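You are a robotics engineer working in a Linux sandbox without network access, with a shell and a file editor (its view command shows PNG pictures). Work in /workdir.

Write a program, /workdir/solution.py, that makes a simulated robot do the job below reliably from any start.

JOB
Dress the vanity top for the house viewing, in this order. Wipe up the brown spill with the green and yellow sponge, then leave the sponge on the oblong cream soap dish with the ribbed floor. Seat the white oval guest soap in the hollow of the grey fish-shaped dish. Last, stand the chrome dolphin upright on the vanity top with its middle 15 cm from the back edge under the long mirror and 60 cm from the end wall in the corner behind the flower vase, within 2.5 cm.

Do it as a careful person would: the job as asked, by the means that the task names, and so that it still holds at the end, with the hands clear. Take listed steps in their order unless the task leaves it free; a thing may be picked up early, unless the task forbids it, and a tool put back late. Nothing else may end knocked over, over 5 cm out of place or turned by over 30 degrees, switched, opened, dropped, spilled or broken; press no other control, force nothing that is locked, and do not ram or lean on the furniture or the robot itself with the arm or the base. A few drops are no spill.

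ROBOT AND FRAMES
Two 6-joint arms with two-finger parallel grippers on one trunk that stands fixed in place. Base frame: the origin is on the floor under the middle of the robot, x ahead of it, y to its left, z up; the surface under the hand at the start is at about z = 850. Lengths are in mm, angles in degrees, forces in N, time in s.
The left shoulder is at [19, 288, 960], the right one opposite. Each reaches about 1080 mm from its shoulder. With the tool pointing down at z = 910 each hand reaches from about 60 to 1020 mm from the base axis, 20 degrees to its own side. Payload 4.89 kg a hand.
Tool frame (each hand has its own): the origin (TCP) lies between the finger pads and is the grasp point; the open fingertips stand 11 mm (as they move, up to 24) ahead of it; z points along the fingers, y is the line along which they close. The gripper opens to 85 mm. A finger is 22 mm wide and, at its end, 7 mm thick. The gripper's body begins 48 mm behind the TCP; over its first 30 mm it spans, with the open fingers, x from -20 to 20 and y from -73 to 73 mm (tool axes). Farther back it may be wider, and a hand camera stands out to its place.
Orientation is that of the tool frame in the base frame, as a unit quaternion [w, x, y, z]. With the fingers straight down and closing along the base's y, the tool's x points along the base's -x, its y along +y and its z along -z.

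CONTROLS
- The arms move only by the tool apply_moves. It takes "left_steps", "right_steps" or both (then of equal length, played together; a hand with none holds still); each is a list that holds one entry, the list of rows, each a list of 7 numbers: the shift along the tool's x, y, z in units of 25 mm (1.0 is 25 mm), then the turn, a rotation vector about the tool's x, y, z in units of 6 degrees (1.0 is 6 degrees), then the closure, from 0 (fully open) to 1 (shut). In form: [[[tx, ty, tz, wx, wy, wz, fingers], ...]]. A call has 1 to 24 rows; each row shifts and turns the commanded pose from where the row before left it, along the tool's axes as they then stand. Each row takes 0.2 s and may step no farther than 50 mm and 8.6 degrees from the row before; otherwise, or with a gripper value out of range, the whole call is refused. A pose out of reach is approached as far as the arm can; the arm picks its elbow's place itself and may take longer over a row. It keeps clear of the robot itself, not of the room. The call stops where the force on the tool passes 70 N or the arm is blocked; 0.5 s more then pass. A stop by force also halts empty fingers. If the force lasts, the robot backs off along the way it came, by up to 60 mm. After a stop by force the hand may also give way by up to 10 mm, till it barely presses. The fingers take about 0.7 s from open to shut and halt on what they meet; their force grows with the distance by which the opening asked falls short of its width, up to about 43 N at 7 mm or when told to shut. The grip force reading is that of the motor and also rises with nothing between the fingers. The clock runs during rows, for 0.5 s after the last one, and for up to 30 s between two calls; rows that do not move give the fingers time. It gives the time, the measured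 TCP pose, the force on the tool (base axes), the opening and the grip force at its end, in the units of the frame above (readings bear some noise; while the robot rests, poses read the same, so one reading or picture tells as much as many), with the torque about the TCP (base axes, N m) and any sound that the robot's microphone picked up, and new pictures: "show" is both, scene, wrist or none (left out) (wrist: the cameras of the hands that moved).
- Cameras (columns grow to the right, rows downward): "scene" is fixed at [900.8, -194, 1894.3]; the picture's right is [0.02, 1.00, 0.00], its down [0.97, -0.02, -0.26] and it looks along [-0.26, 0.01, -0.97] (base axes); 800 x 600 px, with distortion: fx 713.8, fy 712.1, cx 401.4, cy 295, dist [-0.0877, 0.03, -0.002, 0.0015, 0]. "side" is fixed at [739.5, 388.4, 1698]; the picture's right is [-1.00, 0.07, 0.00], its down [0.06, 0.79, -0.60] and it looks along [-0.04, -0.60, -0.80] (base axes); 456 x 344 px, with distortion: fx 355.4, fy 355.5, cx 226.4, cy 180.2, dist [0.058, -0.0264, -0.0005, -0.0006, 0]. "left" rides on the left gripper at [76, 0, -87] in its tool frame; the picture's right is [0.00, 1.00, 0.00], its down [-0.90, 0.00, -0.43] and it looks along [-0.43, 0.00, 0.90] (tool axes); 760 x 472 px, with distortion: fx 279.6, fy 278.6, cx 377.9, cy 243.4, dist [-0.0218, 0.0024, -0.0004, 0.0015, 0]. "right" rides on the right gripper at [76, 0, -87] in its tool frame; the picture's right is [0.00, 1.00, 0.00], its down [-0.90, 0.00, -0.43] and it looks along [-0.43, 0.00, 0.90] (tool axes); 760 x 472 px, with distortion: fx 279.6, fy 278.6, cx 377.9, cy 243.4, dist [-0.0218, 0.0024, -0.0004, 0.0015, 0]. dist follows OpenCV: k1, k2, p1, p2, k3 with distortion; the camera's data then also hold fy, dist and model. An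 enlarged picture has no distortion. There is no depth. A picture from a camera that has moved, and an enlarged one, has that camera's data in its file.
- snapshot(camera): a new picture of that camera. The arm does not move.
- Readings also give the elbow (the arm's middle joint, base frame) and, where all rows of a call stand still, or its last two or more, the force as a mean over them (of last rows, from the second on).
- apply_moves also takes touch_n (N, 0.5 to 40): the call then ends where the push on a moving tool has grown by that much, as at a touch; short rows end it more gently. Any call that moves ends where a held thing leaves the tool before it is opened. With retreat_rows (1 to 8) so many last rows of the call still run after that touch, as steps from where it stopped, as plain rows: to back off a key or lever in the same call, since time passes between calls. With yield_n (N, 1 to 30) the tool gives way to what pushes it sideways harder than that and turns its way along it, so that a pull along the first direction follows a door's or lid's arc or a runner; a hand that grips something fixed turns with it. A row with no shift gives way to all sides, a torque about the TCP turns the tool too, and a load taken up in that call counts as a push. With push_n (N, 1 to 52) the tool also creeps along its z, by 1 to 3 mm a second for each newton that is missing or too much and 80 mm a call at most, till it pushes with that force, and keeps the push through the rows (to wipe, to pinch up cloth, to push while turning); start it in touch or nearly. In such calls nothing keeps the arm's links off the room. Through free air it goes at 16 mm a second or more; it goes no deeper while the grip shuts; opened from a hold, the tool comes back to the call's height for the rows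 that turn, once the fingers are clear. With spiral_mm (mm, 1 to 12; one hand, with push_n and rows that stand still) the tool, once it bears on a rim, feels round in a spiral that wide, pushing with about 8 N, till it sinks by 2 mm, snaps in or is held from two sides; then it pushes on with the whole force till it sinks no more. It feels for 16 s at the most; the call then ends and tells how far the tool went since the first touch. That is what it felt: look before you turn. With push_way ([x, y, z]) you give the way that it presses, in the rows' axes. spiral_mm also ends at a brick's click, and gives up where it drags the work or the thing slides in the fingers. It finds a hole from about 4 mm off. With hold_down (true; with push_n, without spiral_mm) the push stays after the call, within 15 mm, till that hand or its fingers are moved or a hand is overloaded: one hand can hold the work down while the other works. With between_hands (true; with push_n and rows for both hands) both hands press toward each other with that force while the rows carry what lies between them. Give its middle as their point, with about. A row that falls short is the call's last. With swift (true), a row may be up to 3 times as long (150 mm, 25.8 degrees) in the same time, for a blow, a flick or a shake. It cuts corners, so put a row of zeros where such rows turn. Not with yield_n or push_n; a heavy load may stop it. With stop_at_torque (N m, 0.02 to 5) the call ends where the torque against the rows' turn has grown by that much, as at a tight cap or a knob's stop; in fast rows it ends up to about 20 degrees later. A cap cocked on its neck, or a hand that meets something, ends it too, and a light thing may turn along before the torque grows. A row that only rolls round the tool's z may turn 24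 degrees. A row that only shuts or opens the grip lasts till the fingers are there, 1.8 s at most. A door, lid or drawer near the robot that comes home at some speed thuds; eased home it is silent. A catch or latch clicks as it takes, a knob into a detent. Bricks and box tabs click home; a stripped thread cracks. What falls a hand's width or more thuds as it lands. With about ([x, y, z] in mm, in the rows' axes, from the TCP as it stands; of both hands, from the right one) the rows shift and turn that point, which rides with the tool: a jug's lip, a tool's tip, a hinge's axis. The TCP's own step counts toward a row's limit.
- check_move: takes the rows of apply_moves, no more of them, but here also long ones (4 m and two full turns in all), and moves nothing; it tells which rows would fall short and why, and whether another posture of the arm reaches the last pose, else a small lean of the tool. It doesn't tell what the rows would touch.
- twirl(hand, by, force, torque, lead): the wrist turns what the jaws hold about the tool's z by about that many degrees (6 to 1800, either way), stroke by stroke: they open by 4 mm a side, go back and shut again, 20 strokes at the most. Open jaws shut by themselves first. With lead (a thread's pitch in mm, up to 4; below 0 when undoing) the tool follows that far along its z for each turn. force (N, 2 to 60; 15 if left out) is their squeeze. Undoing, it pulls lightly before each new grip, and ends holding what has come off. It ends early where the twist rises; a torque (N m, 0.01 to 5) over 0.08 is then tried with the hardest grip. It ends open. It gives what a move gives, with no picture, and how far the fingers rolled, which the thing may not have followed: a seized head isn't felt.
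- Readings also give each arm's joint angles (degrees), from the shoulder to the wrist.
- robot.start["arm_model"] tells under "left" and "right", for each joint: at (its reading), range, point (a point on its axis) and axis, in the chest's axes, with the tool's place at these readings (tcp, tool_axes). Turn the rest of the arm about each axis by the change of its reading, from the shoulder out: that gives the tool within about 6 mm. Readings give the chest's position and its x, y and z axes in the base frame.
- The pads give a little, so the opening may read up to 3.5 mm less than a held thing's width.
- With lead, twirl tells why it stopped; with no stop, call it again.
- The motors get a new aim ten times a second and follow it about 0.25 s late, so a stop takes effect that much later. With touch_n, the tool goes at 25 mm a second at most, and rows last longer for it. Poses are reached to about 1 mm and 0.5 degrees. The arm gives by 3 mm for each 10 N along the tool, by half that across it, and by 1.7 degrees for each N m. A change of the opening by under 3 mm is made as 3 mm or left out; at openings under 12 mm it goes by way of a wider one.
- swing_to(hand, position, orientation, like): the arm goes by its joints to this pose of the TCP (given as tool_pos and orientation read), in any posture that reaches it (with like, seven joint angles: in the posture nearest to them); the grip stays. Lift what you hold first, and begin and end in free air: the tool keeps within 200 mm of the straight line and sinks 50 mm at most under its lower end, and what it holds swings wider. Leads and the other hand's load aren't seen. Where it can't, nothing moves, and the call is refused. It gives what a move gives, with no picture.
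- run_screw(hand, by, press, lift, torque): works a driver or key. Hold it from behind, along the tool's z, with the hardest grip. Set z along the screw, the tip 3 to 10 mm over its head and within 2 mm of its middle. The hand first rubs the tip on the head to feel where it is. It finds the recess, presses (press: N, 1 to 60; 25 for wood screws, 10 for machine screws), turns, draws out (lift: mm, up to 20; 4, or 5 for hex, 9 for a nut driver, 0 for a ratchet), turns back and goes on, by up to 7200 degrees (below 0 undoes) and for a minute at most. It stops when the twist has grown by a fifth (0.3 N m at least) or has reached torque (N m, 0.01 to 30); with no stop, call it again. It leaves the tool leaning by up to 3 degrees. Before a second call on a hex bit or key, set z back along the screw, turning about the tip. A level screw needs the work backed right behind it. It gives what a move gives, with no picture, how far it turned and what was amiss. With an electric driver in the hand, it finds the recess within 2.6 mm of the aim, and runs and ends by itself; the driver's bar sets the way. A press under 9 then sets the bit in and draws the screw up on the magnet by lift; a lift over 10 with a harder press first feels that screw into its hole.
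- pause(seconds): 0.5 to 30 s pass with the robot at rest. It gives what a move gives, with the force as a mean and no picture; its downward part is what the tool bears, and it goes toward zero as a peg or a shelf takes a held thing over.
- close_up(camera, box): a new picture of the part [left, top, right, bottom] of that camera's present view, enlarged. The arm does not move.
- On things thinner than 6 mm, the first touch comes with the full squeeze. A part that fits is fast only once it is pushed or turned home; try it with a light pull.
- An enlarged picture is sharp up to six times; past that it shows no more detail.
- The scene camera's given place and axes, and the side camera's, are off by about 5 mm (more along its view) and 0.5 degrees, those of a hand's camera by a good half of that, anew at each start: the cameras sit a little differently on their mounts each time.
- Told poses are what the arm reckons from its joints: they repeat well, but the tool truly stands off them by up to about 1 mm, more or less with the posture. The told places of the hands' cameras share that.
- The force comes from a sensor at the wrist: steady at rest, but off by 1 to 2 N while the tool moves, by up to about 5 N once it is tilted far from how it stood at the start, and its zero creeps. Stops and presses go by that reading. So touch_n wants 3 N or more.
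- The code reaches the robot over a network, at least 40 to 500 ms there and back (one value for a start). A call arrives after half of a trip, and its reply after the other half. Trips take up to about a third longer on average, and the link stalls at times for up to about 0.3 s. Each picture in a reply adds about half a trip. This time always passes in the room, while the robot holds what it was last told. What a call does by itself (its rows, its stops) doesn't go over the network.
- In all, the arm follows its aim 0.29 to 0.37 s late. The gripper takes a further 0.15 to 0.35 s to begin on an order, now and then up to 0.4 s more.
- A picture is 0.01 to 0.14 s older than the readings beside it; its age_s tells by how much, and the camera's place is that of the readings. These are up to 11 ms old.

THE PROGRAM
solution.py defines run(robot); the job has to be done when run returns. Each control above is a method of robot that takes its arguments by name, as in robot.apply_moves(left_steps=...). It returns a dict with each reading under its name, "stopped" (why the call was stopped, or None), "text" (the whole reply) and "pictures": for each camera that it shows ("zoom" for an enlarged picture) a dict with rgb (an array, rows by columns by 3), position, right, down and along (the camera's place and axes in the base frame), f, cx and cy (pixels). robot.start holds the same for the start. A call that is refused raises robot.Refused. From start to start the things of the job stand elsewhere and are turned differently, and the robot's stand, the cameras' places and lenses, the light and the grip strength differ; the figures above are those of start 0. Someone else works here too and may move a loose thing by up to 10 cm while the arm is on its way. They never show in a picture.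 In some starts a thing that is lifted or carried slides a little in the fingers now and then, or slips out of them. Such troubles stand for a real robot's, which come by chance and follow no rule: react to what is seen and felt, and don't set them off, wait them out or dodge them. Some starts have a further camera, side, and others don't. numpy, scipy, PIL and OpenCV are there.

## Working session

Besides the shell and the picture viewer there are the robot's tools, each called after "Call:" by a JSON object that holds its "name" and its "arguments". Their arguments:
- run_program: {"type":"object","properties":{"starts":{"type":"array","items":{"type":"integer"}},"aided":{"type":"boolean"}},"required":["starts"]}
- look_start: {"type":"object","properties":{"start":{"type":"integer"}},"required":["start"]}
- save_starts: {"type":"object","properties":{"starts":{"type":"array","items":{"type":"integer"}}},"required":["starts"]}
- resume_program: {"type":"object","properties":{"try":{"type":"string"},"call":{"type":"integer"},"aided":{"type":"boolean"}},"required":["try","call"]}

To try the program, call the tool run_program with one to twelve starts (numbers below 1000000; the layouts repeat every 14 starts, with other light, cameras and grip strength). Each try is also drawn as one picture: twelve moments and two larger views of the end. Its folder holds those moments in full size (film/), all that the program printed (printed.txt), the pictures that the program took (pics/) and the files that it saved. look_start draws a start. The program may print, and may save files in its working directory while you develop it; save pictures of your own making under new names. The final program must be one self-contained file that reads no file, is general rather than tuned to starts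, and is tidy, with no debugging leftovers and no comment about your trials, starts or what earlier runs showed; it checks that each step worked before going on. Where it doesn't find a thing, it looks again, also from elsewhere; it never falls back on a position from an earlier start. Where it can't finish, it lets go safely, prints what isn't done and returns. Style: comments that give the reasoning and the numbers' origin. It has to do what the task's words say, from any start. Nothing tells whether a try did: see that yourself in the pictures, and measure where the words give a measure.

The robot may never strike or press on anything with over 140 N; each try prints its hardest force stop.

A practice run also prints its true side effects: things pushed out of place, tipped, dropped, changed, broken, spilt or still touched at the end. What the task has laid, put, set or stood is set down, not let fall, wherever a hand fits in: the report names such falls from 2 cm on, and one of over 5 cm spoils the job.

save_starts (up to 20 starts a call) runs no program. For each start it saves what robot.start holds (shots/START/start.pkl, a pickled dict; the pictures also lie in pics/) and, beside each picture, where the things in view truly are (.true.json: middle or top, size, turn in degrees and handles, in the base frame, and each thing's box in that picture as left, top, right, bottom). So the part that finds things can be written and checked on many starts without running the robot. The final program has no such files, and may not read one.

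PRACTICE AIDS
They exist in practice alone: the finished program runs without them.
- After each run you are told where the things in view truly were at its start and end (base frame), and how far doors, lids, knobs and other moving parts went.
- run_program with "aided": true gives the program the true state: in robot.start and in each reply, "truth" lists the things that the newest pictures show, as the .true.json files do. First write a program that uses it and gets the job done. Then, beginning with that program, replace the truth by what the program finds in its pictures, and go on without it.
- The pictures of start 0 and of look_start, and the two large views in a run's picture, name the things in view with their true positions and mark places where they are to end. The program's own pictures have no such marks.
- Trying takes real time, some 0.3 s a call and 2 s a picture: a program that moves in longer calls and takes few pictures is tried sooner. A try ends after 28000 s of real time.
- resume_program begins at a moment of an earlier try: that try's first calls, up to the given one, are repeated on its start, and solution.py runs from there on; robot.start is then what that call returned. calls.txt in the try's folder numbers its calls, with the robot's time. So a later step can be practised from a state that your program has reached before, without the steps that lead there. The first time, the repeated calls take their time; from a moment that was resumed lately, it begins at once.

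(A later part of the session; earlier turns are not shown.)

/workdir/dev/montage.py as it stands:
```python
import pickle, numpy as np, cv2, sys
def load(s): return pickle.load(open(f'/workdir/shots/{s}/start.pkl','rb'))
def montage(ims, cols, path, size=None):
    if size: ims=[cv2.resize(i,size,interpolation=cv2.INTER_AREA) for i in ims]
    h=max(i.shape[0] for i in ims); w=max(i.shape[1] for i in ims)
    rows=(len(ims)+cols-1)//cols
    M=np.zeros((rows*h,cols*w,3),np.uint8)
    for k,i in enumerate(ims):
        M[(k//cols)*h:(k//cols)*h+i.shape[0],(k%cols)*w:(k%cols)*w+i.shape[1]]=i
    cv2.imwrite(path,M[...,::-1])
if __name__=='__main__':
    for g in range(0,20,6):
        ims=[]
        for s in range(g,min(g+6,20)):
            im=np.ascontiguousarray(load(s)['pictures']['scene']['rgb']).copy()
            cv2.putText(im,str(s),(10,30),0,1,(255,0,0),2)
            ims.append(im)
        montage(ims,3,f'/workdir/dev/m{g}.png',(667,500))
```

View /workdir/runs/002_start9/pics/000_scene.png

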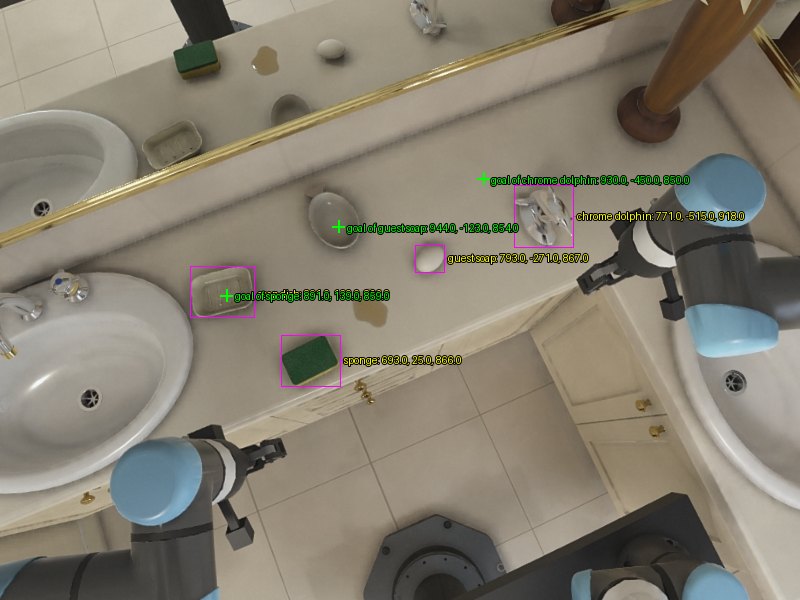

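View /workdir/dev/m_right.png

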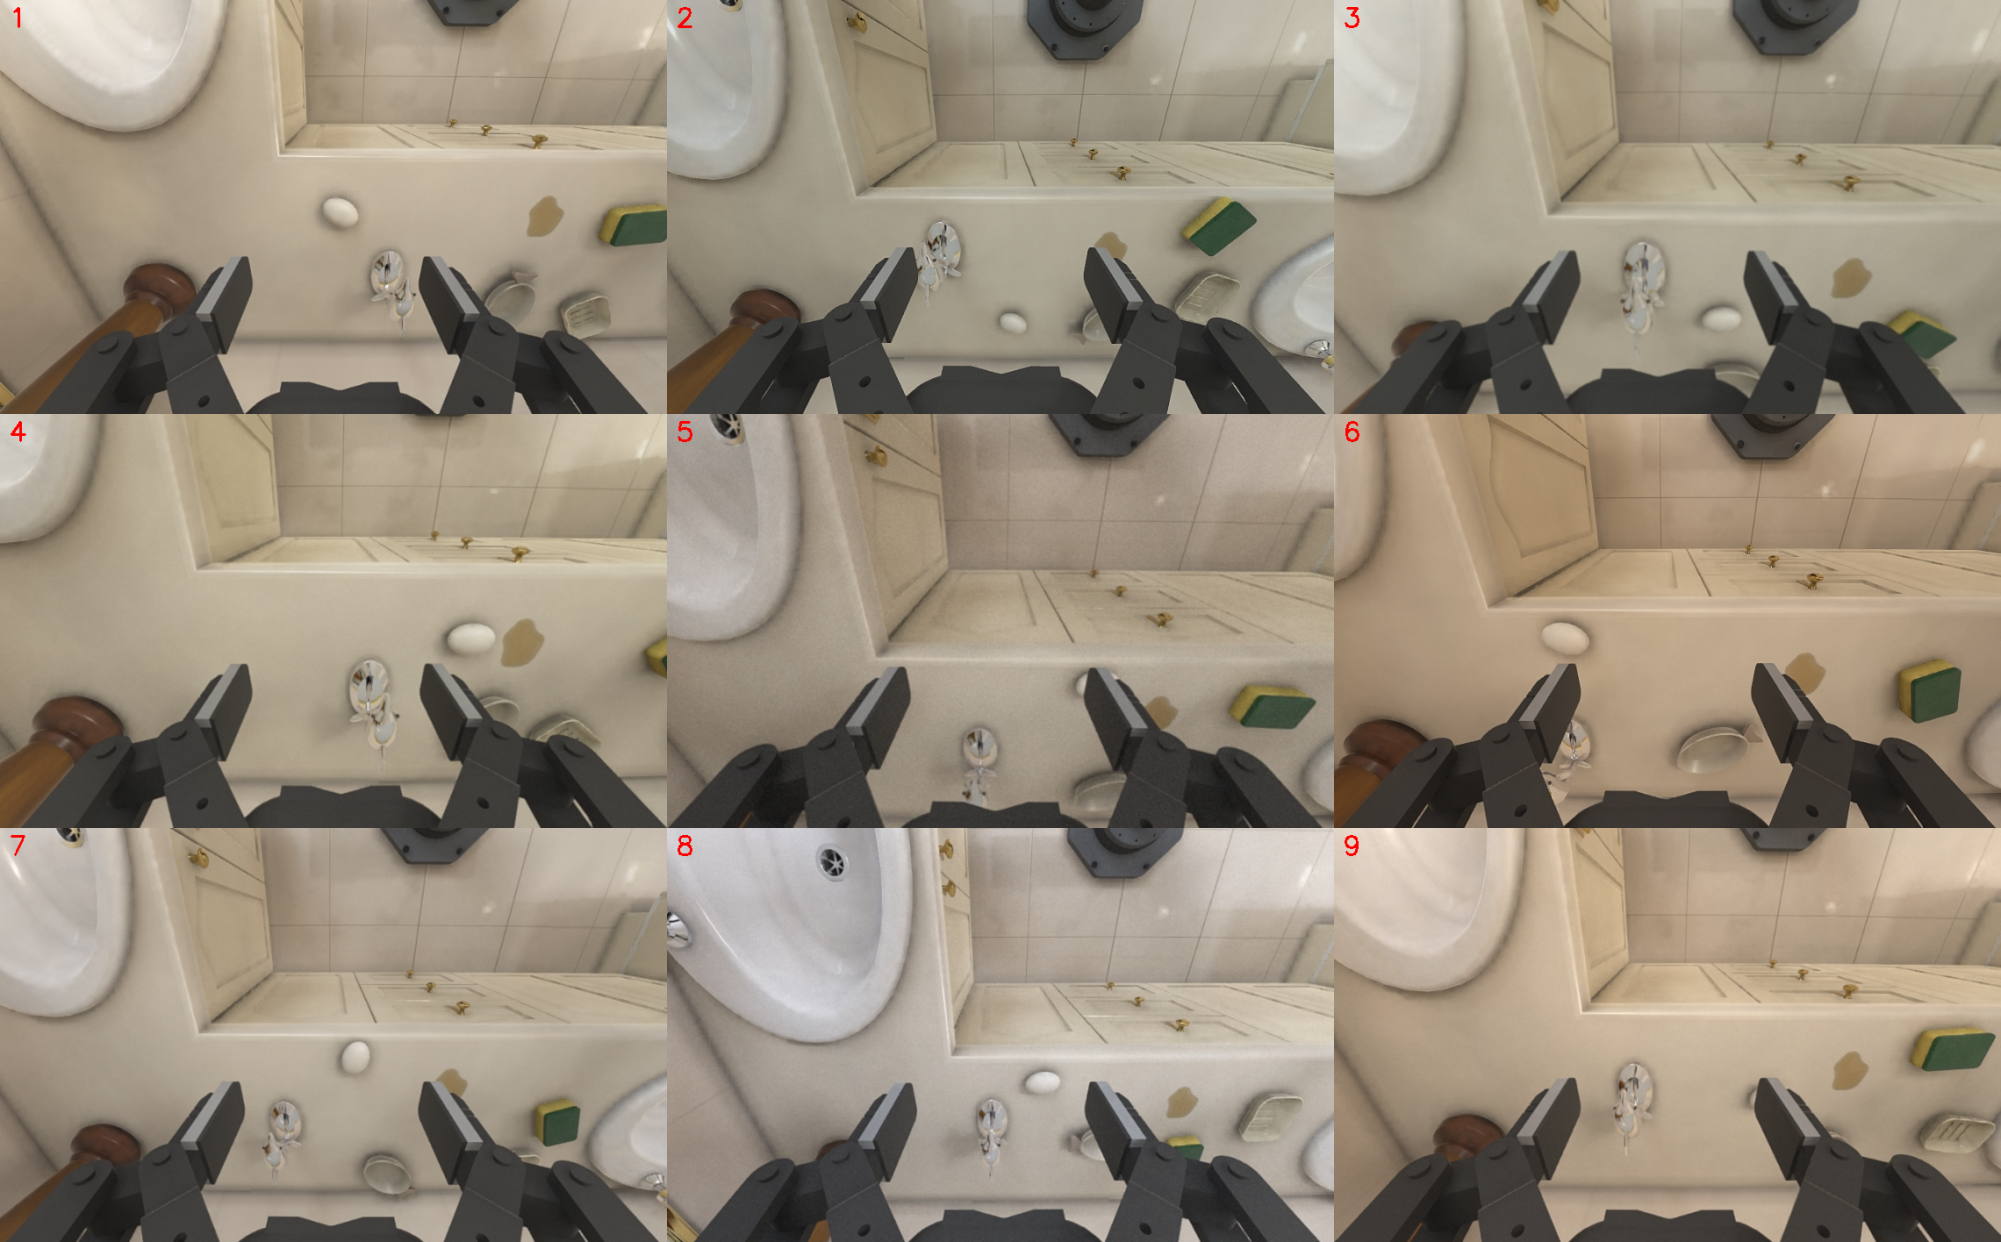

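View /workdir/dev/m_side.png

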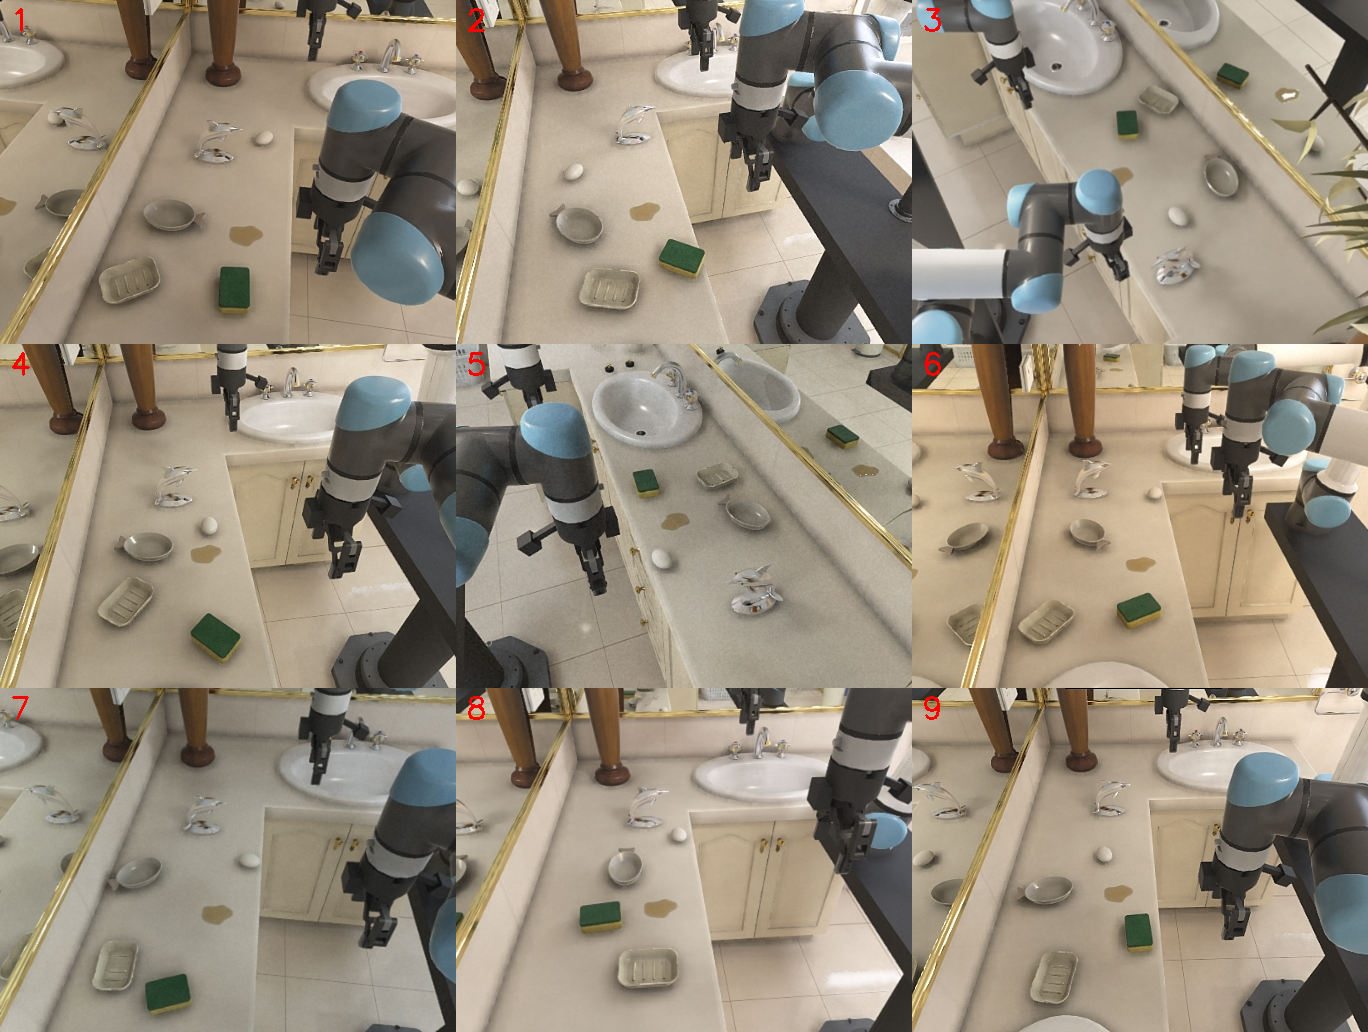

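```bash
cd /workdir && cat > dev/base.py <<'EOF'
import numpy as np, cv2, pickle
from scipy.spatial.transform import Rotation as Rot

def quat_R(q): return Rot.from_quat([q[1],q[2],q[3],q[0]]).as_matrix()
def rotv(axis,deg):
    a=np.asarray(axis,float); return Rot.from_rotvec(a/np.linalg.norm(a)*np.radians(deg)).as_matrix()
DOWN=np.diag([-1.,1,-1])
def Rz(d): return rotv([0,0,1],d)
def Ry(d): return rotv([0,1,0],d)
def Rx(d): return rotv([1,0,0],d)

class Bot:
    def __init__(s,robot):
        s.r=robot; s.last=robot.start; s.grip={'left':0.,'right':0.}; s.log=[]
    def pose(s,h): return np.array(s.last[h+'_tool_pos']), quat_R(s.last[h+'_orientation'])
    def rows(s,p0,R0,p1,R1,g,step=40,turn=8):
        rv=Rot.from_matrix(R0.T@R1).as_rotvec()
        n=max(1,int(np.ceil(max(np.linalg.norm(p1-p0)/step,np.degrees(np.linalg.norm(rv))/turn))))
        out=[];R=R0
        for i in range(n):
            out.append([float(v) for v in (*(R.T@(p1-p0)/n/25),*(np.degrees(rv)/n/6),g)])
            R=R@Rot.from_rotvec(rv/n).as_matrix()
        return out
    def move(s,h,p,R=None,g=None,step=40,**kw):
        p0,R0=s.pose(h)
        if R is None: R=R0
        if g is not None: s.grip[h]=g
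        rows=s.rows(p0,R0,np.asarray(p,float),R,s.grip[h],step)
        while rows:
            c,rows=rows[:24],rows[24:]
            s.last=s.r.apply_moves(**{h+'_steps':[c]},**kw)
            if s.last['stopped']: print('STOP',s.last['stopped']); break
        q,Q=s.pose(h)
        print(h,'aim',np.round(p,1),'got',q,'rot err %.2f'%np.degrees(np.linalg.norm(Rot.from_matrix(Q.T@R).as_rotvec())),'F',s.last[h+'_contact_force'],'gap',s.last[h+'_finger_gap'],s.last[h+'_finger_force'],'t',s.last['clock'])
        return s.last
    def snap(s,cam,name):
        r=s.r.snapshot(camera=cam); p=r['pictures'][cam]; s.log.append((name,p)); return p
    def zoom(s,cam,box,name):
        r=s.r.close_up(camera=cam,box=[int(b) for b in box]); p=r['pictures']['zoom']; s.log.append((name,p)); return p
    def save(s): pickle.dump(s.log,open('log.pkl','wb'))

def project(p,X):
    X=np.asarray(X,float)-p['position']
    z=X@p['along']; x=X@p['right']/z; y=X@p['down']/z
    d=p.get('dist')
    if d is not None:
        k1,k2,p1,p2,k3=d; r2=x*x+y*y; f=1+k1*r2+k2*r2*r2+k3*r2**3
        x,y=x*f+2*p1*x*y+p2*(r2+2*x*x), y*f+p1*(r2+2*y*y)+2*p2*x*y
    return np.stack([p['cx']+p['f']*x,p['cy']+p.get('fy',p['f'])*y],-1)
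def truth(d): return {t['name']:t for t in d['truth']} if isinstance(d['truth'],list) else d['truth']
EOF
cat dev/base.py > solution.py; cat >> solution.py <<'EOF'

def run(robot):
    b=Bot(robot)
    print(robot.start['truth'])
    print([m for m in dir(robot) if not m.startswith('_')])
    T=truth(robot.start)
    def box(cam,c,r):
        p=robot.start['pictures'][cam]; u=project(p,c); s=r*p['f']/np.linalg.norm(np.array(c)-p['position'])
        return [u[0]-s*4/3,u[1]-s,u[0]+s*4/3,u[1]+s]
    for n in ['chrome dolphin','soap dish','sponge']:
        z=b.zoom('scene',box('scene',T[n]['centre'],90),n)
        print({k:(v.shape if k=='rgb' else v) for k,v in z.items()})
    z=b.zoom('side',box('side',T['chrome dolphin']['centre'],90),'side dolphin')
    z=b.zoom('scene',box('scene',T['spa dish']['top'],90),'fish')
    c=np.array(T['chrome dolphin']['centre'])
    r=b.move('right',[c[0]+20,c[1],1100],DOWN)
    print(r['text'])
    b.snap('right','top')
    b.zoom('right',[230,60,530,300],'topz')
    # side views of the dolphin
    R=Rz(90)@Ry(-70)@DOWN
    b.move('right',[c[0]-40,c[1]-130,1100],Rz(45)@DOWN)
    b.move('right',[c[0]-60,c[1]-130,1050],Rz(70)@Ry(-40)@DOWN)
    b.snap('right','s1')
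    b.move('right',[c[0]-180,c[1],1080],Ry(-40)@DOWN)
    b.move('right',[c[0]-180,c[1],960],Ry(-60)@DOWN)
    b.snap('right','s2')
    print(robot.check_move(right_steps=[[[0,0,40,0,0,0,0]]])['text'])
    b.save()
EOF
```

```text
(no output)
```

Call:
{"name": "run_program", "arguments": {"starts": [1], "aided": true}}

```text
start 1: the program ran to its end; ended at 18 s after 15 calls; force stops 0; side effects: sponge was laid on the spill, not wiped over it; picture: runs/003_start1/film.png
truly, at the start (base frame, mm): sponge middle [706.0, -10.0, 866.0]; soap dish middle [936.0, 0.0, 862.0], turned 32.0 degrees; guest soap middle [680.0, -546.0, 867.0], turned 56.0 degrees; spa dish top [896.0, -191.0, 854.0], turned 176.0 degrees; chrome dolphin middle [810.0, -450.0, 918.0], turned 180.0 degrees; vanity top top [780.0, -250.0, 850.0], turned 180.0 degrees; fish soap dish middle [885.0, -191.0, 865.0], turned 176.0 degrees
truly, at the end (base frame, mm): sponge middle [706.0, -10.0, 866.0]; soap dish middle [936.0, 0.0, 862.0], turned 32.0 degrees; guest soap middle [680.0, -546.0, 867.0], turned 56.0 degrees; spa dish top [896.0, -191.0, 854.0], turned 176.0 degrees; chrome dolphin middle [810.0, -450.0, 918.0], turned 180.0 degrees; vanity top top [780.0, -250.0, 850.0], turned 180.0 degrees; fish soap dish middle [885.0, -191.0, 865.0], turned 176.0 degrees
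truly, parts that move: left power point switch turns from -10 (shut) to 10 (open) degrees: -10 at the start, -10 to -10 on the way, -10 at the end; right power point switch turns from -10 (shut) to 10 (open) degrees: -10 at the start, -10 to -10 on the way, -10 at the end
top', 'top': [780.0, -250.0, 850.0], 'size': [340.0, 660.0], 'yaw': 180.0}, {'name': 'fish soap dish', 'centre': [885.0, -191.0, 865.0], 'size': [158.0, 89.0, 29.0], 'yaw': 176.0, 'tilt': 0, 'foot_top_z': [850.0, 879.0]}]
['Refused', 'start']
{'position': array([ 436.7, -244.3, 1874.7]), 'right': array([ 0.0293, -0.9996,  0.    ]), 'down': array([-0.9521, -0.028 , -0.3045]), 'along': array([ 0.3044,  0.0089, -0.9525]), 'f': 3436.5, 'cx': -327.4, 'cy': 499.8, 'age_s': 0.047, 'rgb': (602, 800, 3)}
{'position': array([ 436.7, -244.3, 1874.7]), 'right': array([ 0.0293, -0.9996,  0.    ]), 'down': array([-0.9521, -0.028 , -0.3045]), 'along': array([ 0.3044,  0.0089, -0.9525]), 'f': 3775.4, 'cx': 1181.5, 'cy': 891.7, 'age_s': 0.022, 'rgb': (602, 800, 3)}
{'position': array([ 436.7, -244.3, 1874.7]), 'right': array([ 0.0293, -0.9996,  0.    ]), 'down': array([-0.9521, -0.028 , -0.3045]), 'along': array([ 0.3044,  0.0089, -0.9525]), 'f': 3507.1, 'cx': 1164.6, 'cy': 152.8, 'age_s': 0.033, 'rgb': (602, 800, 3)}
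right aim [ 830. -450. 1100.] got [ 829.9 -450.4 1100.8] rot err 0.16 F [0.8, 0.1, 0.0] gap 85.1 0.2 t 6.1
clock: 6.1
left_tool_pos: [560.5, 11.9, 1086.7]
left_orientation: [0.0, 0.0, 1.0, 0.0]
left_contact_force: [0.2, -1.5, 0.1]
left_ft_torque: [0.19, 0.04, 0.0]
left_finger_gap: 85.1
left_finger_force: 0.0
left_joint angles: [27.2, 19.4, 0.0, 75.3, 94.7, 90.0, 27.2]
left_elbow: [182.2, 348.9, 1360.9]
right_tool_pos: [829.9, -450.4, 1100.8]
right_orientation: [0.001, 0.001, 1.0, 0.0]
right_contact_force: [0.8, 0.1, 0.0]
right_ft_torque: [-0.01, 0.09, -0.01]
right_finger_gap: 85.1
right_finger_force: 0.2
right_joint angles: [-12.3, 39.5, 0.0, 42.4, 82.0, 90.0, -12.2]
right_elbow: [326.0, -471.1, 1288.0]
right joints allow a turn about the tool's z of: [180.0, -160.0]
chest position: [0.1, 0.0, 960.1]
chest axes: [[1.0, 0.0, 0.0], [0.0, 1.0, 0.0], [0.0, 0.0, 1.0]]
right aim [ 770. -580. 1100.] got [ 770.5 -580.6 1100.3] rot err 0.39 F [0.2, 0.3, -0.1] gap 85.1 0.1 t 9.4
right aim [ 750. -580. 1050.] got [ 750.3 -578.3 1048.8] rot err 0.25 F [-4.3, -0.7, 2.2] gap 85.1 0.0 t 12.4
right aim [ 630. -450. 1080.] got [ 629.7 -449.8 1079.7] rot err 0.29 F [-0.6, 0.6, 1.0] gap 85.1 0.1 t 15.7
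right aim [ 630. -450.  960.] got [ 630.5 -450.4  960.2] rot err 0.30 F [-0.3, 0.6, 2.8] gap 85.1 0.1 t 17.4
right hand would fall short: row 1 (row 1: joint 3 at its end (1 is at the shoulder); short by 445.0 mm and 0.0 degrees; no clear posture reaches the last pose from here)
```

```bash
cd /workdir && ls -R runs/003_start1 && cat runs/003_start1/calls.txt && head -c 1500 runs/003_start1/printed.txt; cd dev && python3 -c "
from montage import *
L=pickle.load(open('/workdir/runs/003_start1/log.pkl','rb'))
montage([p['rgb'] for n,p in L],3,'/workdir/dev/a.png',(667,500))
print([n for n,p in L])
"
```

```text
runs/003_start1:
calls.txt
film
film.png
log.pkl
pics
printed.txt
solution.py

runs/003_start1/film:
00_0s.png
01_0s.png
02_6s.png
03_6s.png
04_6s.png
05_12s.png
06_12s.png
07_18s.png
08_18s.png
09_18s.png
10_18s.png
11_18s.png

runs/003_start1/pics:
000_left.json
000_left.png
000_right.json
000_right.png
000_scene.json
000_scene.png
000_side.json
000_side.png
001_zoom.json
001_zoom.png
002_zoom.json
002_zoom.png
003_zoom.json
003_zoom.png
004_zoom.json
004_zoom.png
005_zoom.json
005_zoom.png
008_right.json
008_right.png
009_zoom.json
009_zoom.png
013_right.json
013_right.png
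016_right.json
016_right.png
1 0.3 s close_up
2 0.8 s close_up
3 1.4 s close_up
4 1.9 s close_up
5 2.5 s close_up
6 6.1 s apply_moves
7 6.5 s snapshot
8 7.0 s close_up
9 9.4 s apply_moves
10 12.4 s apply_moves
11 12.7 s snapshot
12 15.7 s apply_moves
13 17.4 s apply_moves
14 17.8 s snapshot
15 18.3 s check_move
[{'name': 'sponge', 'centre': [706.0, -10.0, 866.0], 'corners': [[681.0, -58.0, 853.0], [740.0, -52.0, 853.0], [731.0, 37.0, 879.0], [672.0, 31.0, 853.0]], 'top_z': 882.0}, {'name': 'soap dish', 'centre': [936.0, 0.0, 862.0], 'size': [125.0, 90.0, 24.0], 'yaw': 32.0, 'tilt': 0, 'foot_top_z': [850.0, 874.0]}, {'name': 'guest soap', 'centre': [680.0, -546.0, 867.0], 'size': [64.0, 46.0, 33.0], 'yaw': 56.0, 'tilt': 0, 'foot_top_z': [850.0, 883.0]}, {'name': 'spa dish', 'top': [896.0, -191.0, 854.0], 'size': [71.0, 49.0], 'yaw': 176.0}, {'name': 'chrome dolphin', 'centre': [810.0, -450.0, 918.0], 'size': [139.0, 64.0, 136.0], 'yaw': 180.0, 'tilt': 0, 'foot_top_z': [850.0, 986.0]}, {'name': 'vanity top', 'top': [780.0, -250.0, 850.0], 'size': [340.0, 660.0], 'yaw': 180.0}, {'name': 'fish soap dish', 'centre': [885.0, -191.0, 865.0], 'size': [158.0, 89.0, 29.0], 'yaw': 176.0, 'tilt': 0, 'foot_top_z': [850.0, 879.0]}]
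['Refused', 'start']
{'position': array([ 436.7, -244.3, 1874.7]), 'right': array([ 0.0293, -0.9996,  0.    ]), 'down': array([-0.9521, -0.028 , -0.3045]), 'along': array([ 0.3044,  0.0089, -0.9525]), 'f': 3436.5, 'cx': -327.4, 'cy': 499.8, 'age_s': 0.047, 'rgb': (602, 800, 3)}
{'position': array([ 436.7, -244.3, 1874.7]), 'right': array([ 0.0293, -0.9996,  0.    ]), 'down': array([-0.9521, -0.028 , -0.3045]), 'along': array([ 0.3044,  0.0089, -0.9525]), 'f': 3775.4, 'cx': 1181.5, 'cy': 891.7, 'age_s': 0.022, 'rgb': (602, 800, 3)}
{'position': array([ 436.7, -244.3, 18['chrome dolphin', 'soap dish', 'sponge', 'side dolphin', 'fish', 'top', 'topz', 's1', 's2']
```

View /workdir/dev/a.png

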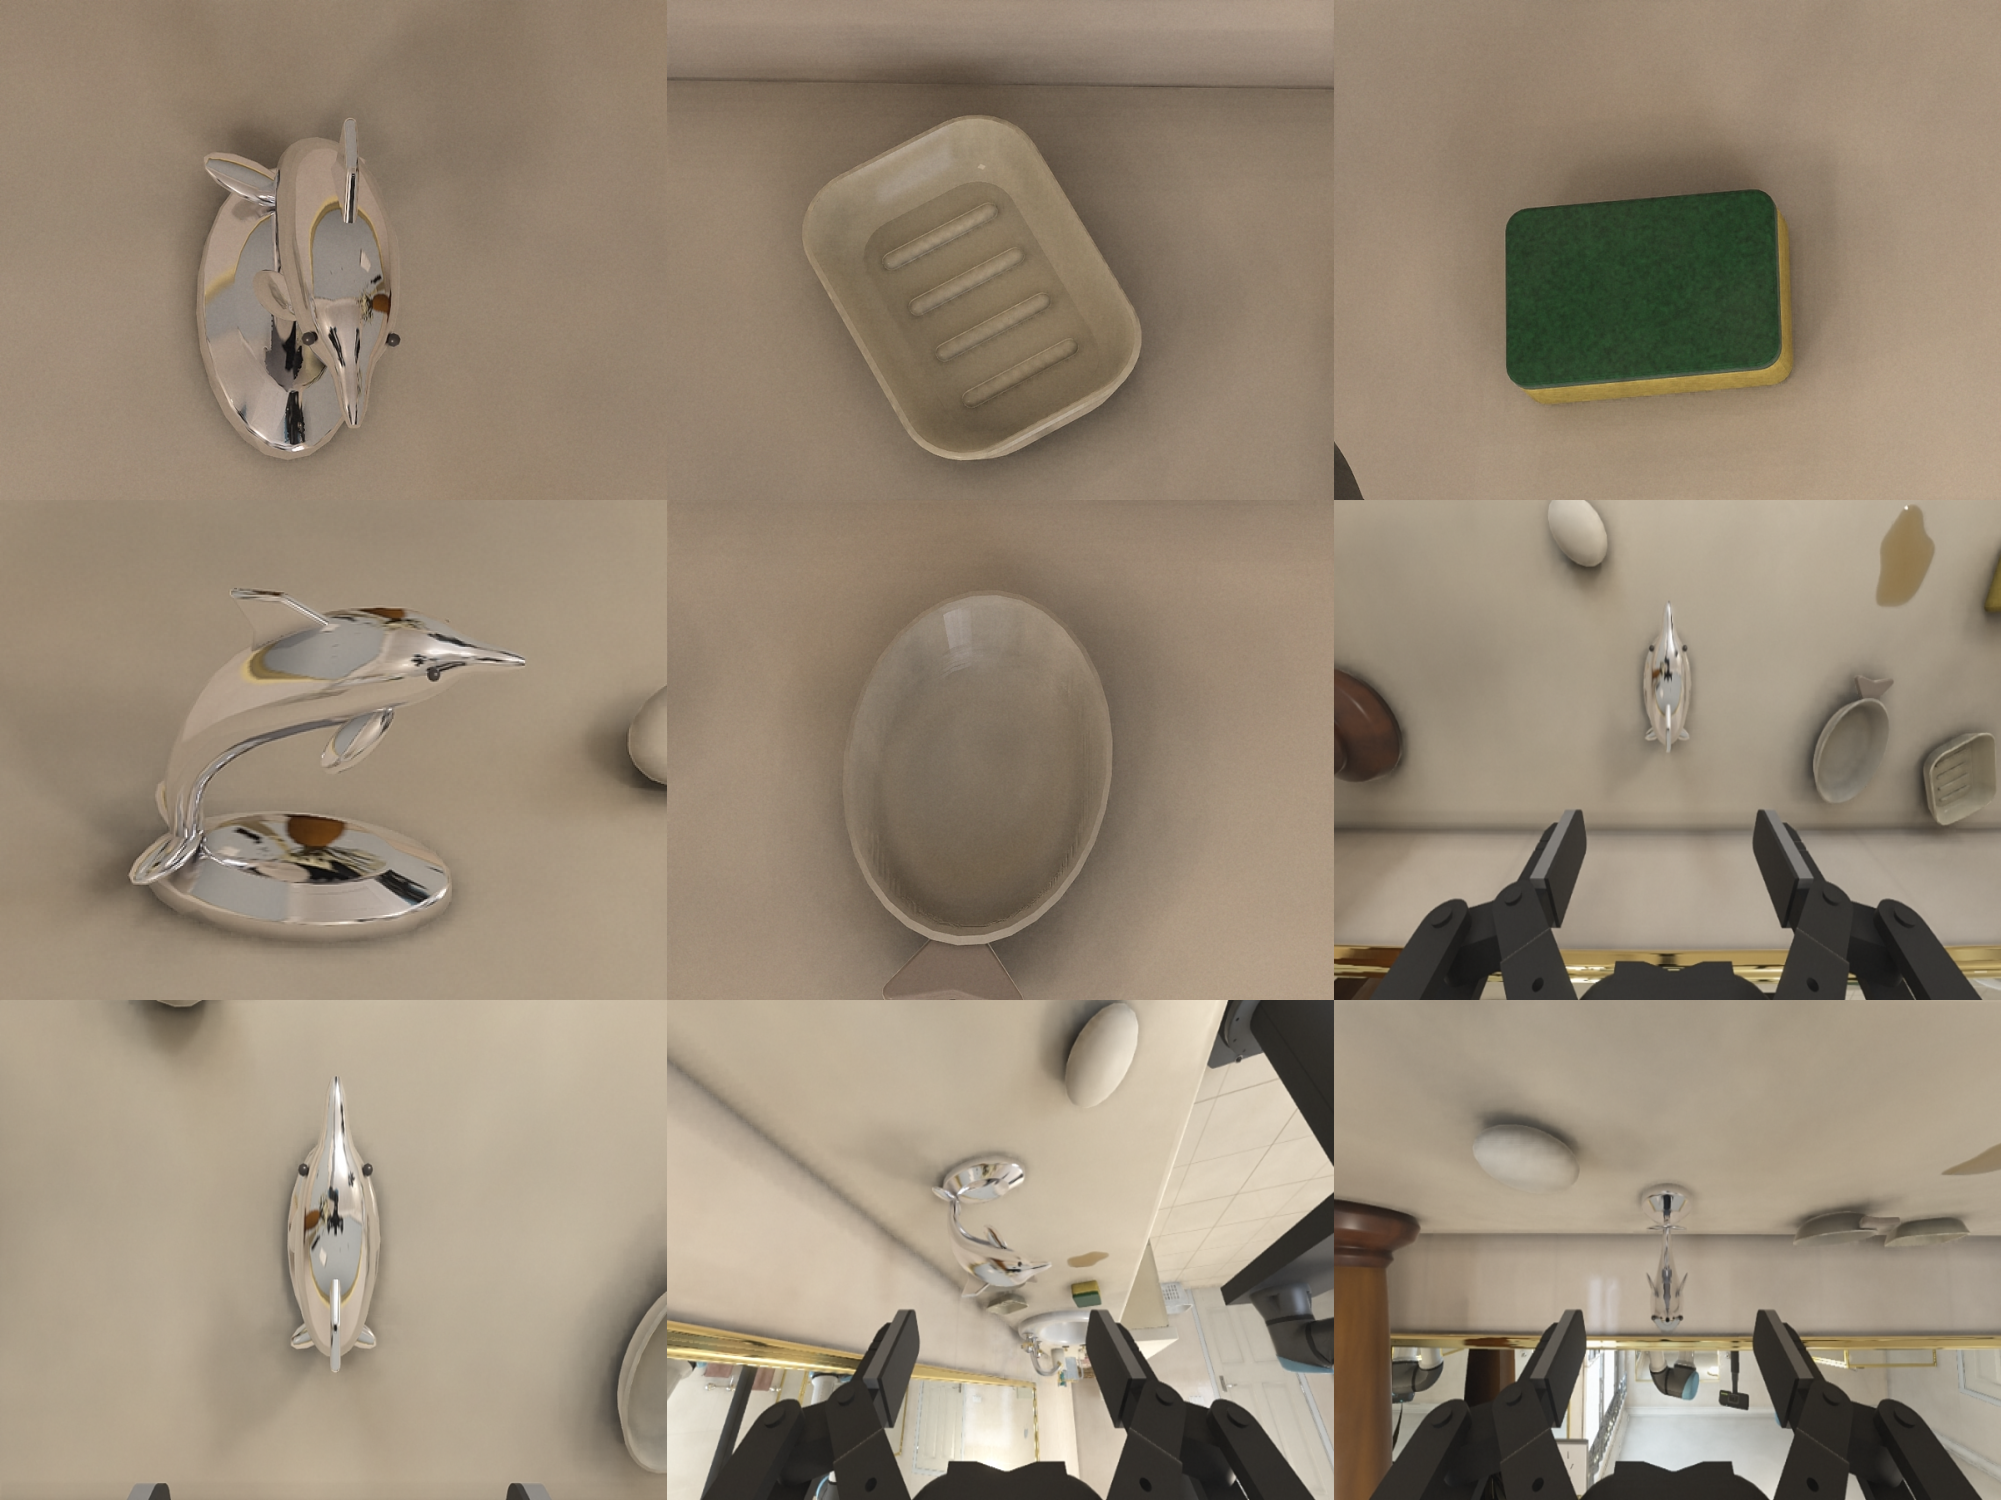

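```bash
cd /workdir/dev && cat > rect.py <<'EOF'
from base import *
from montage import *
def rectify(p,O,U,V,urange,vrange,res):
    u=np.arange(urange[0],urange[1],res); v=np.arange(vrange[0],vrange[1],res)
    X=np.array(O,float)+u[None,:,None]*np.array(U,float)+v[:,None,None]*np.array(V,float)
    m=project(p,X).astype(np.float32)
    return cv2.remap(np.ascontiguousarray(p['rgb']),m[...,0],m[...,1],cv2.INTER_CUBIC)
def grid(im,urange,vrange,res,step=10,lab=2):
    im=im.copy(); ov=im.copy()
    for a in range(int(np.ceil(urange[0]/step))*step,int(urange[1]),step):
        x=int(round((a-urange[0])/res)); cv2.line(ov,(x,0),(x,im.shape[0]),(255,0,0) if a==0 else (0,0,255),1)
        if a%(lab*step)==0: cv2.putText(im,str(a),(x-8,12),0,.4,(255,255,0)); cv2.putText(ov,str(a),(x-8,12),0,.4,(255,255,0))
    for a in range(int(np.ceil(vrange[0]/step))*step,int(vrange[1]),step):
        y=int(round((a-vrange[0])/res)); cv2.line(ov,(0,y),(im.shape[1],y),(255,0,0) if a==0 else (0,0,255),1)
        if a%(lab*step)==0: cv2.putText(im,str(a),(0,y+4),0,.4,(255,255,0)); cv2.putText(ov,str(a),(0,y+4),0,.4,(255,255,0))
    return cv2.addWeighted(im,.75,ov,.25,0)
def dirv(d): return np.array([np.cos(np.radians(d)),np.sin(np.radians(d)),0])
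EOF
python3 -c "
from rect import *
L=dict(pickle.load(open('/workdir/runs/003_start1/log.pkl','rb')))
r=(-90,90);res=.28
ims=[]
ims.append(grid(rectify(L['side dolphin'],[810,-450,918],[-1,0,0],[0,0,-1],r,r,res),r,r,res))
ims.append(grid(rectify(L['topz'],[810,-450,955],[-1,0,0],[0,1,0],r,r,res),r,r,res))
ims.append(grid(rectify(L['s1'],[810,-450,918],[-1,0,0],[0,0,-1],r,r,res),r,r,res))
ims.append(grid(rectify(L['soap dish'],[936,0,874],dirv(32),dirv(122),r,r,res),r,r,res))
ims.append(grid(rectify(L['fish'],[896,-191,879],dirv(176),dirv(266),r,r,res),r,r,res))
ims.append(grid(rectify(L['sponge'],[706,-10,882],dirv(95.8),dirv(185.8),r,r,res),r,r,res))
montage(ims,3,'a.png')
"
```

```text
(no output)
```

View /workdir/dev/a.png

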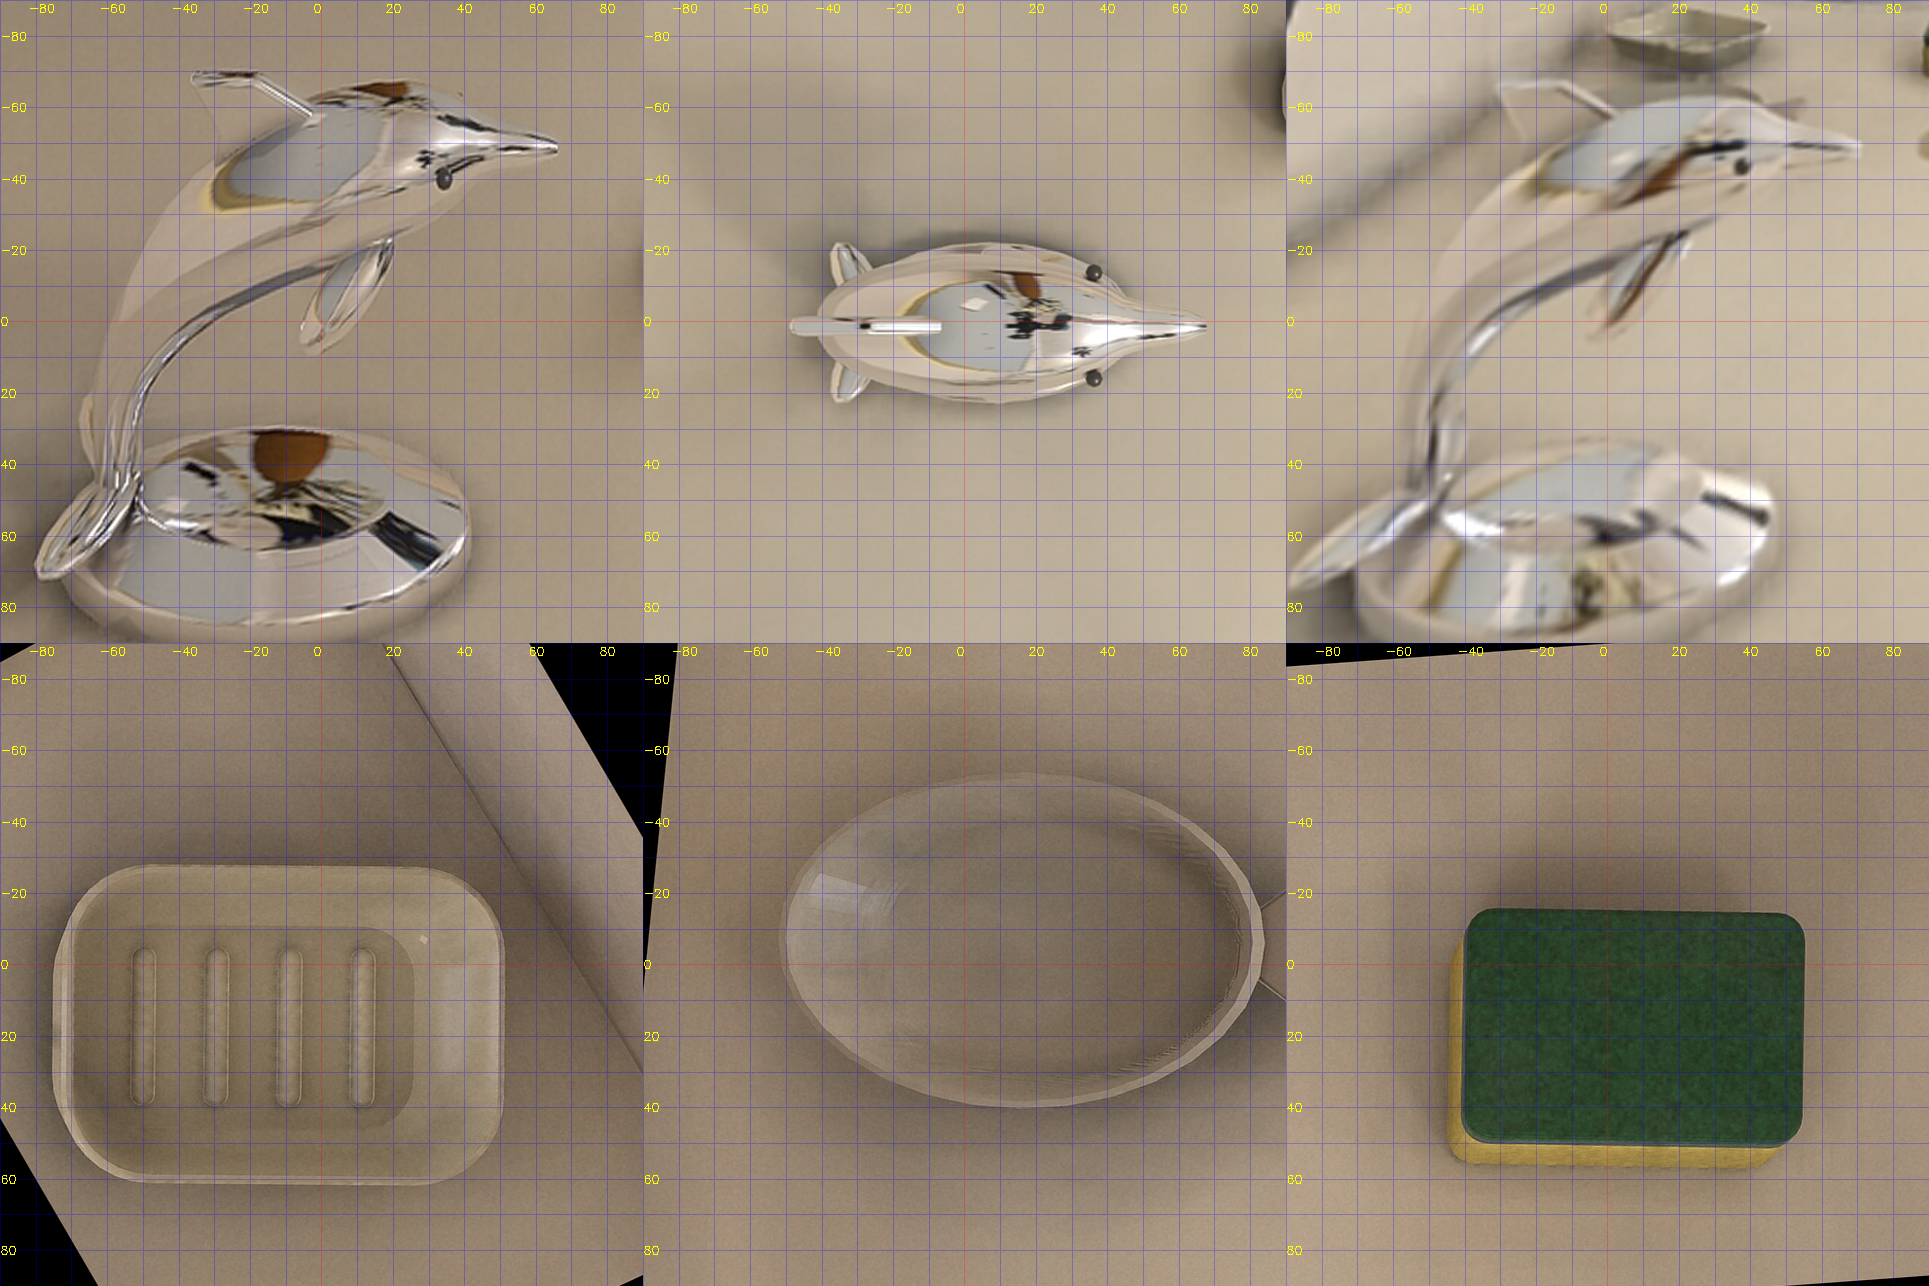

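```bash
cd /workdir && cat dev/base.py > solution.py; cat >> solution.py <<'EOF'

def dirv(d): return np.array([np.cos(np.radians(d)),np.sin(np.radians(d)),0])
def wrap(a,p=180): return (a+p/2)%p-p/2
def show(r,*names):
    for t in r.get('truth',[]):
        if t['name'] in names: print('   ',t)
def run(robot):
    b=Bot(robot)
    T=truth(robot.start)
    sp=T['sponge']; c=np.array(sp['centre']); k=np.array(sp['corners'])
    e=max([k[1]-k[0],k[2]-k[1]],key=lambda v:np.hypot(*v[:2])); yaw=wrap(np.degrees(np.arctan2(e[1],e[0])))
    print('yaw',yaw)
    h='right'
    def grip(g,**kw):
        b.grip[h]=g
        b.last=robot.apply_moves(**{h+'_steps':[[[0,0,0,0,0,0,g]]]},**kw); r=b.last
        print('grip',g,r[h+'_finger_gap'],r[h+'_finger_force'],r[h+'_contact_force'],r[h+'_tool_pos'],r['clock'])
    b.move('left',[400,400,1150])
    R=Rz(yaw)@Ry(-15)@DOWN
    b.move(h,[c[0],c[1],1100],R)
    b.move(h,[c[0],c[1],950],R); b.snap(h,'pre')
    b.move(h,[c[0],c[1],884],R,touch_n=5)
    for g in (0.2,0.3,0.4,0.5): grip(g)
    b.snap(h,'held')
    r=b.move(h,[c[0],c[1],920],R,show='both'); show(r,'sponge'); b.log.append(('lift',r['pictures'][h]))
    R=Rz(0)@Ry(-15)@DOWN
    b.move(h,[705,-60,920],R)
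    r=b.move(h,[705,-60,870],R,touch_n=4); print(r['text'])
    way=[float(v) for v in R.T@[0,0,-1]]
    p,Q=b.pose(h)
    r=b.move(h,p+[0,-130,0],R,step=10,push_n=6,push_way=way,show='both'); print(r['text']); show(r,'sponge'); b.log.append(('wiped',r['pictures'][h]))
    p,Q=b.pose(h)
    r=b.move(h,[p[0]-100,p[1]-30,980],R,show='both'); b.log.append(('after',r['pictures']['scene'])); show(r,'sponge')
    d=T['soap dish']; c=np.array(d['centre'])
    R=Rz(wrap(d['yaw'])+0)@Ry(-15)@DOWN
    r=b.move(h,[c[0],c[1],940],R,show='both'); b.log.append(('overdish',r['pictures'][h])); show(r,'sponge')
    r=b.move(h,[c[0],c[1],880],R,touch_n=4,show='both'); show(r,'sponge')
    grip(0.15)
    p,Q=b.pose(h)
    r=b.move(h,p+[-60,0,150],R,show='both'); b.log.append(('placed',r['pictures'][h])); show(r,'sponge','soap dish')
    # soap
    s=T['guest soap']; c=np.array(s['centre']); R=Rz(wrap(s['yaw']-90)+90)@DOWN
    b.move(h,[c[0],c[1],1040],R,g=0.15)
    b.move(h,[c[0],c[1],879],R,touch_n=5)
    for g in (0.4,0.5,0.6,1): grip(g)
    r=b.move(h,[c[0],c[1],930],R,show='both'); b.log.append(('soap',r['pictures'][h])); show(r,'guest soap')
    d=T['spa dish']; c=np.array(d['top']); R=Rz(wrap(d['yaw']-90)+90)@DOWN
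    r=b.move(h,[c[0],c[1],930],R)
    r=b.move(h,[c[0],c[1],870],R,touch_n=4,show='both'); show(r,'guest soap')
    grip(0.35)
    p,Q=b.pose(h)
    r=b.move(h,p+[0,0,60],R)
    r=b.move(h,p+[-40,0,180],R,show='both'); b.log.append(('placed',r['pictures'][h])); show(r,'guest soap','spa dish')
    # dolphin
    s=T['chrome dolphin']; c=np.array(s['centre']); R=DOWN
    b.move(h,[c[0],c[1],1060],R,g=0)
    b.move(h,[c[0],c[1],962],R,touch_n=5)
    r=robot.pause(seconds=1); print(r[h+'_contact_force'],r[h+'_ft_torque'])
    for g in (0.45,1): grip(g)
    r=b.move(h,[c[0],c[1],985],R,show='both'); b.log.append(('dolphin',r['pictures'][h])); show(r,'chrome dolphin')
    r=robot.pause(seconds=1); print(r[h+'_contact_force'],r[h+'_ft_torque'])
    v=np.array(T['vanity top']['top'])+[100,-250,0]
    r=b.move(h,[v[0],v[1],985],R,step=20,show='both'); show(r,'chrome dolphin')
    r=b.move(h,[v[0],v[1],950],R,touch_n=4,show='both'); show(r,'chrome dolphin')
    grip(0.2)
    r=b.move(h,[v[0]-20,v[1],1080],R,show='both'); show(r,'chrome dolphin')
    b.save()
EOF
```

```text
(no output)
```

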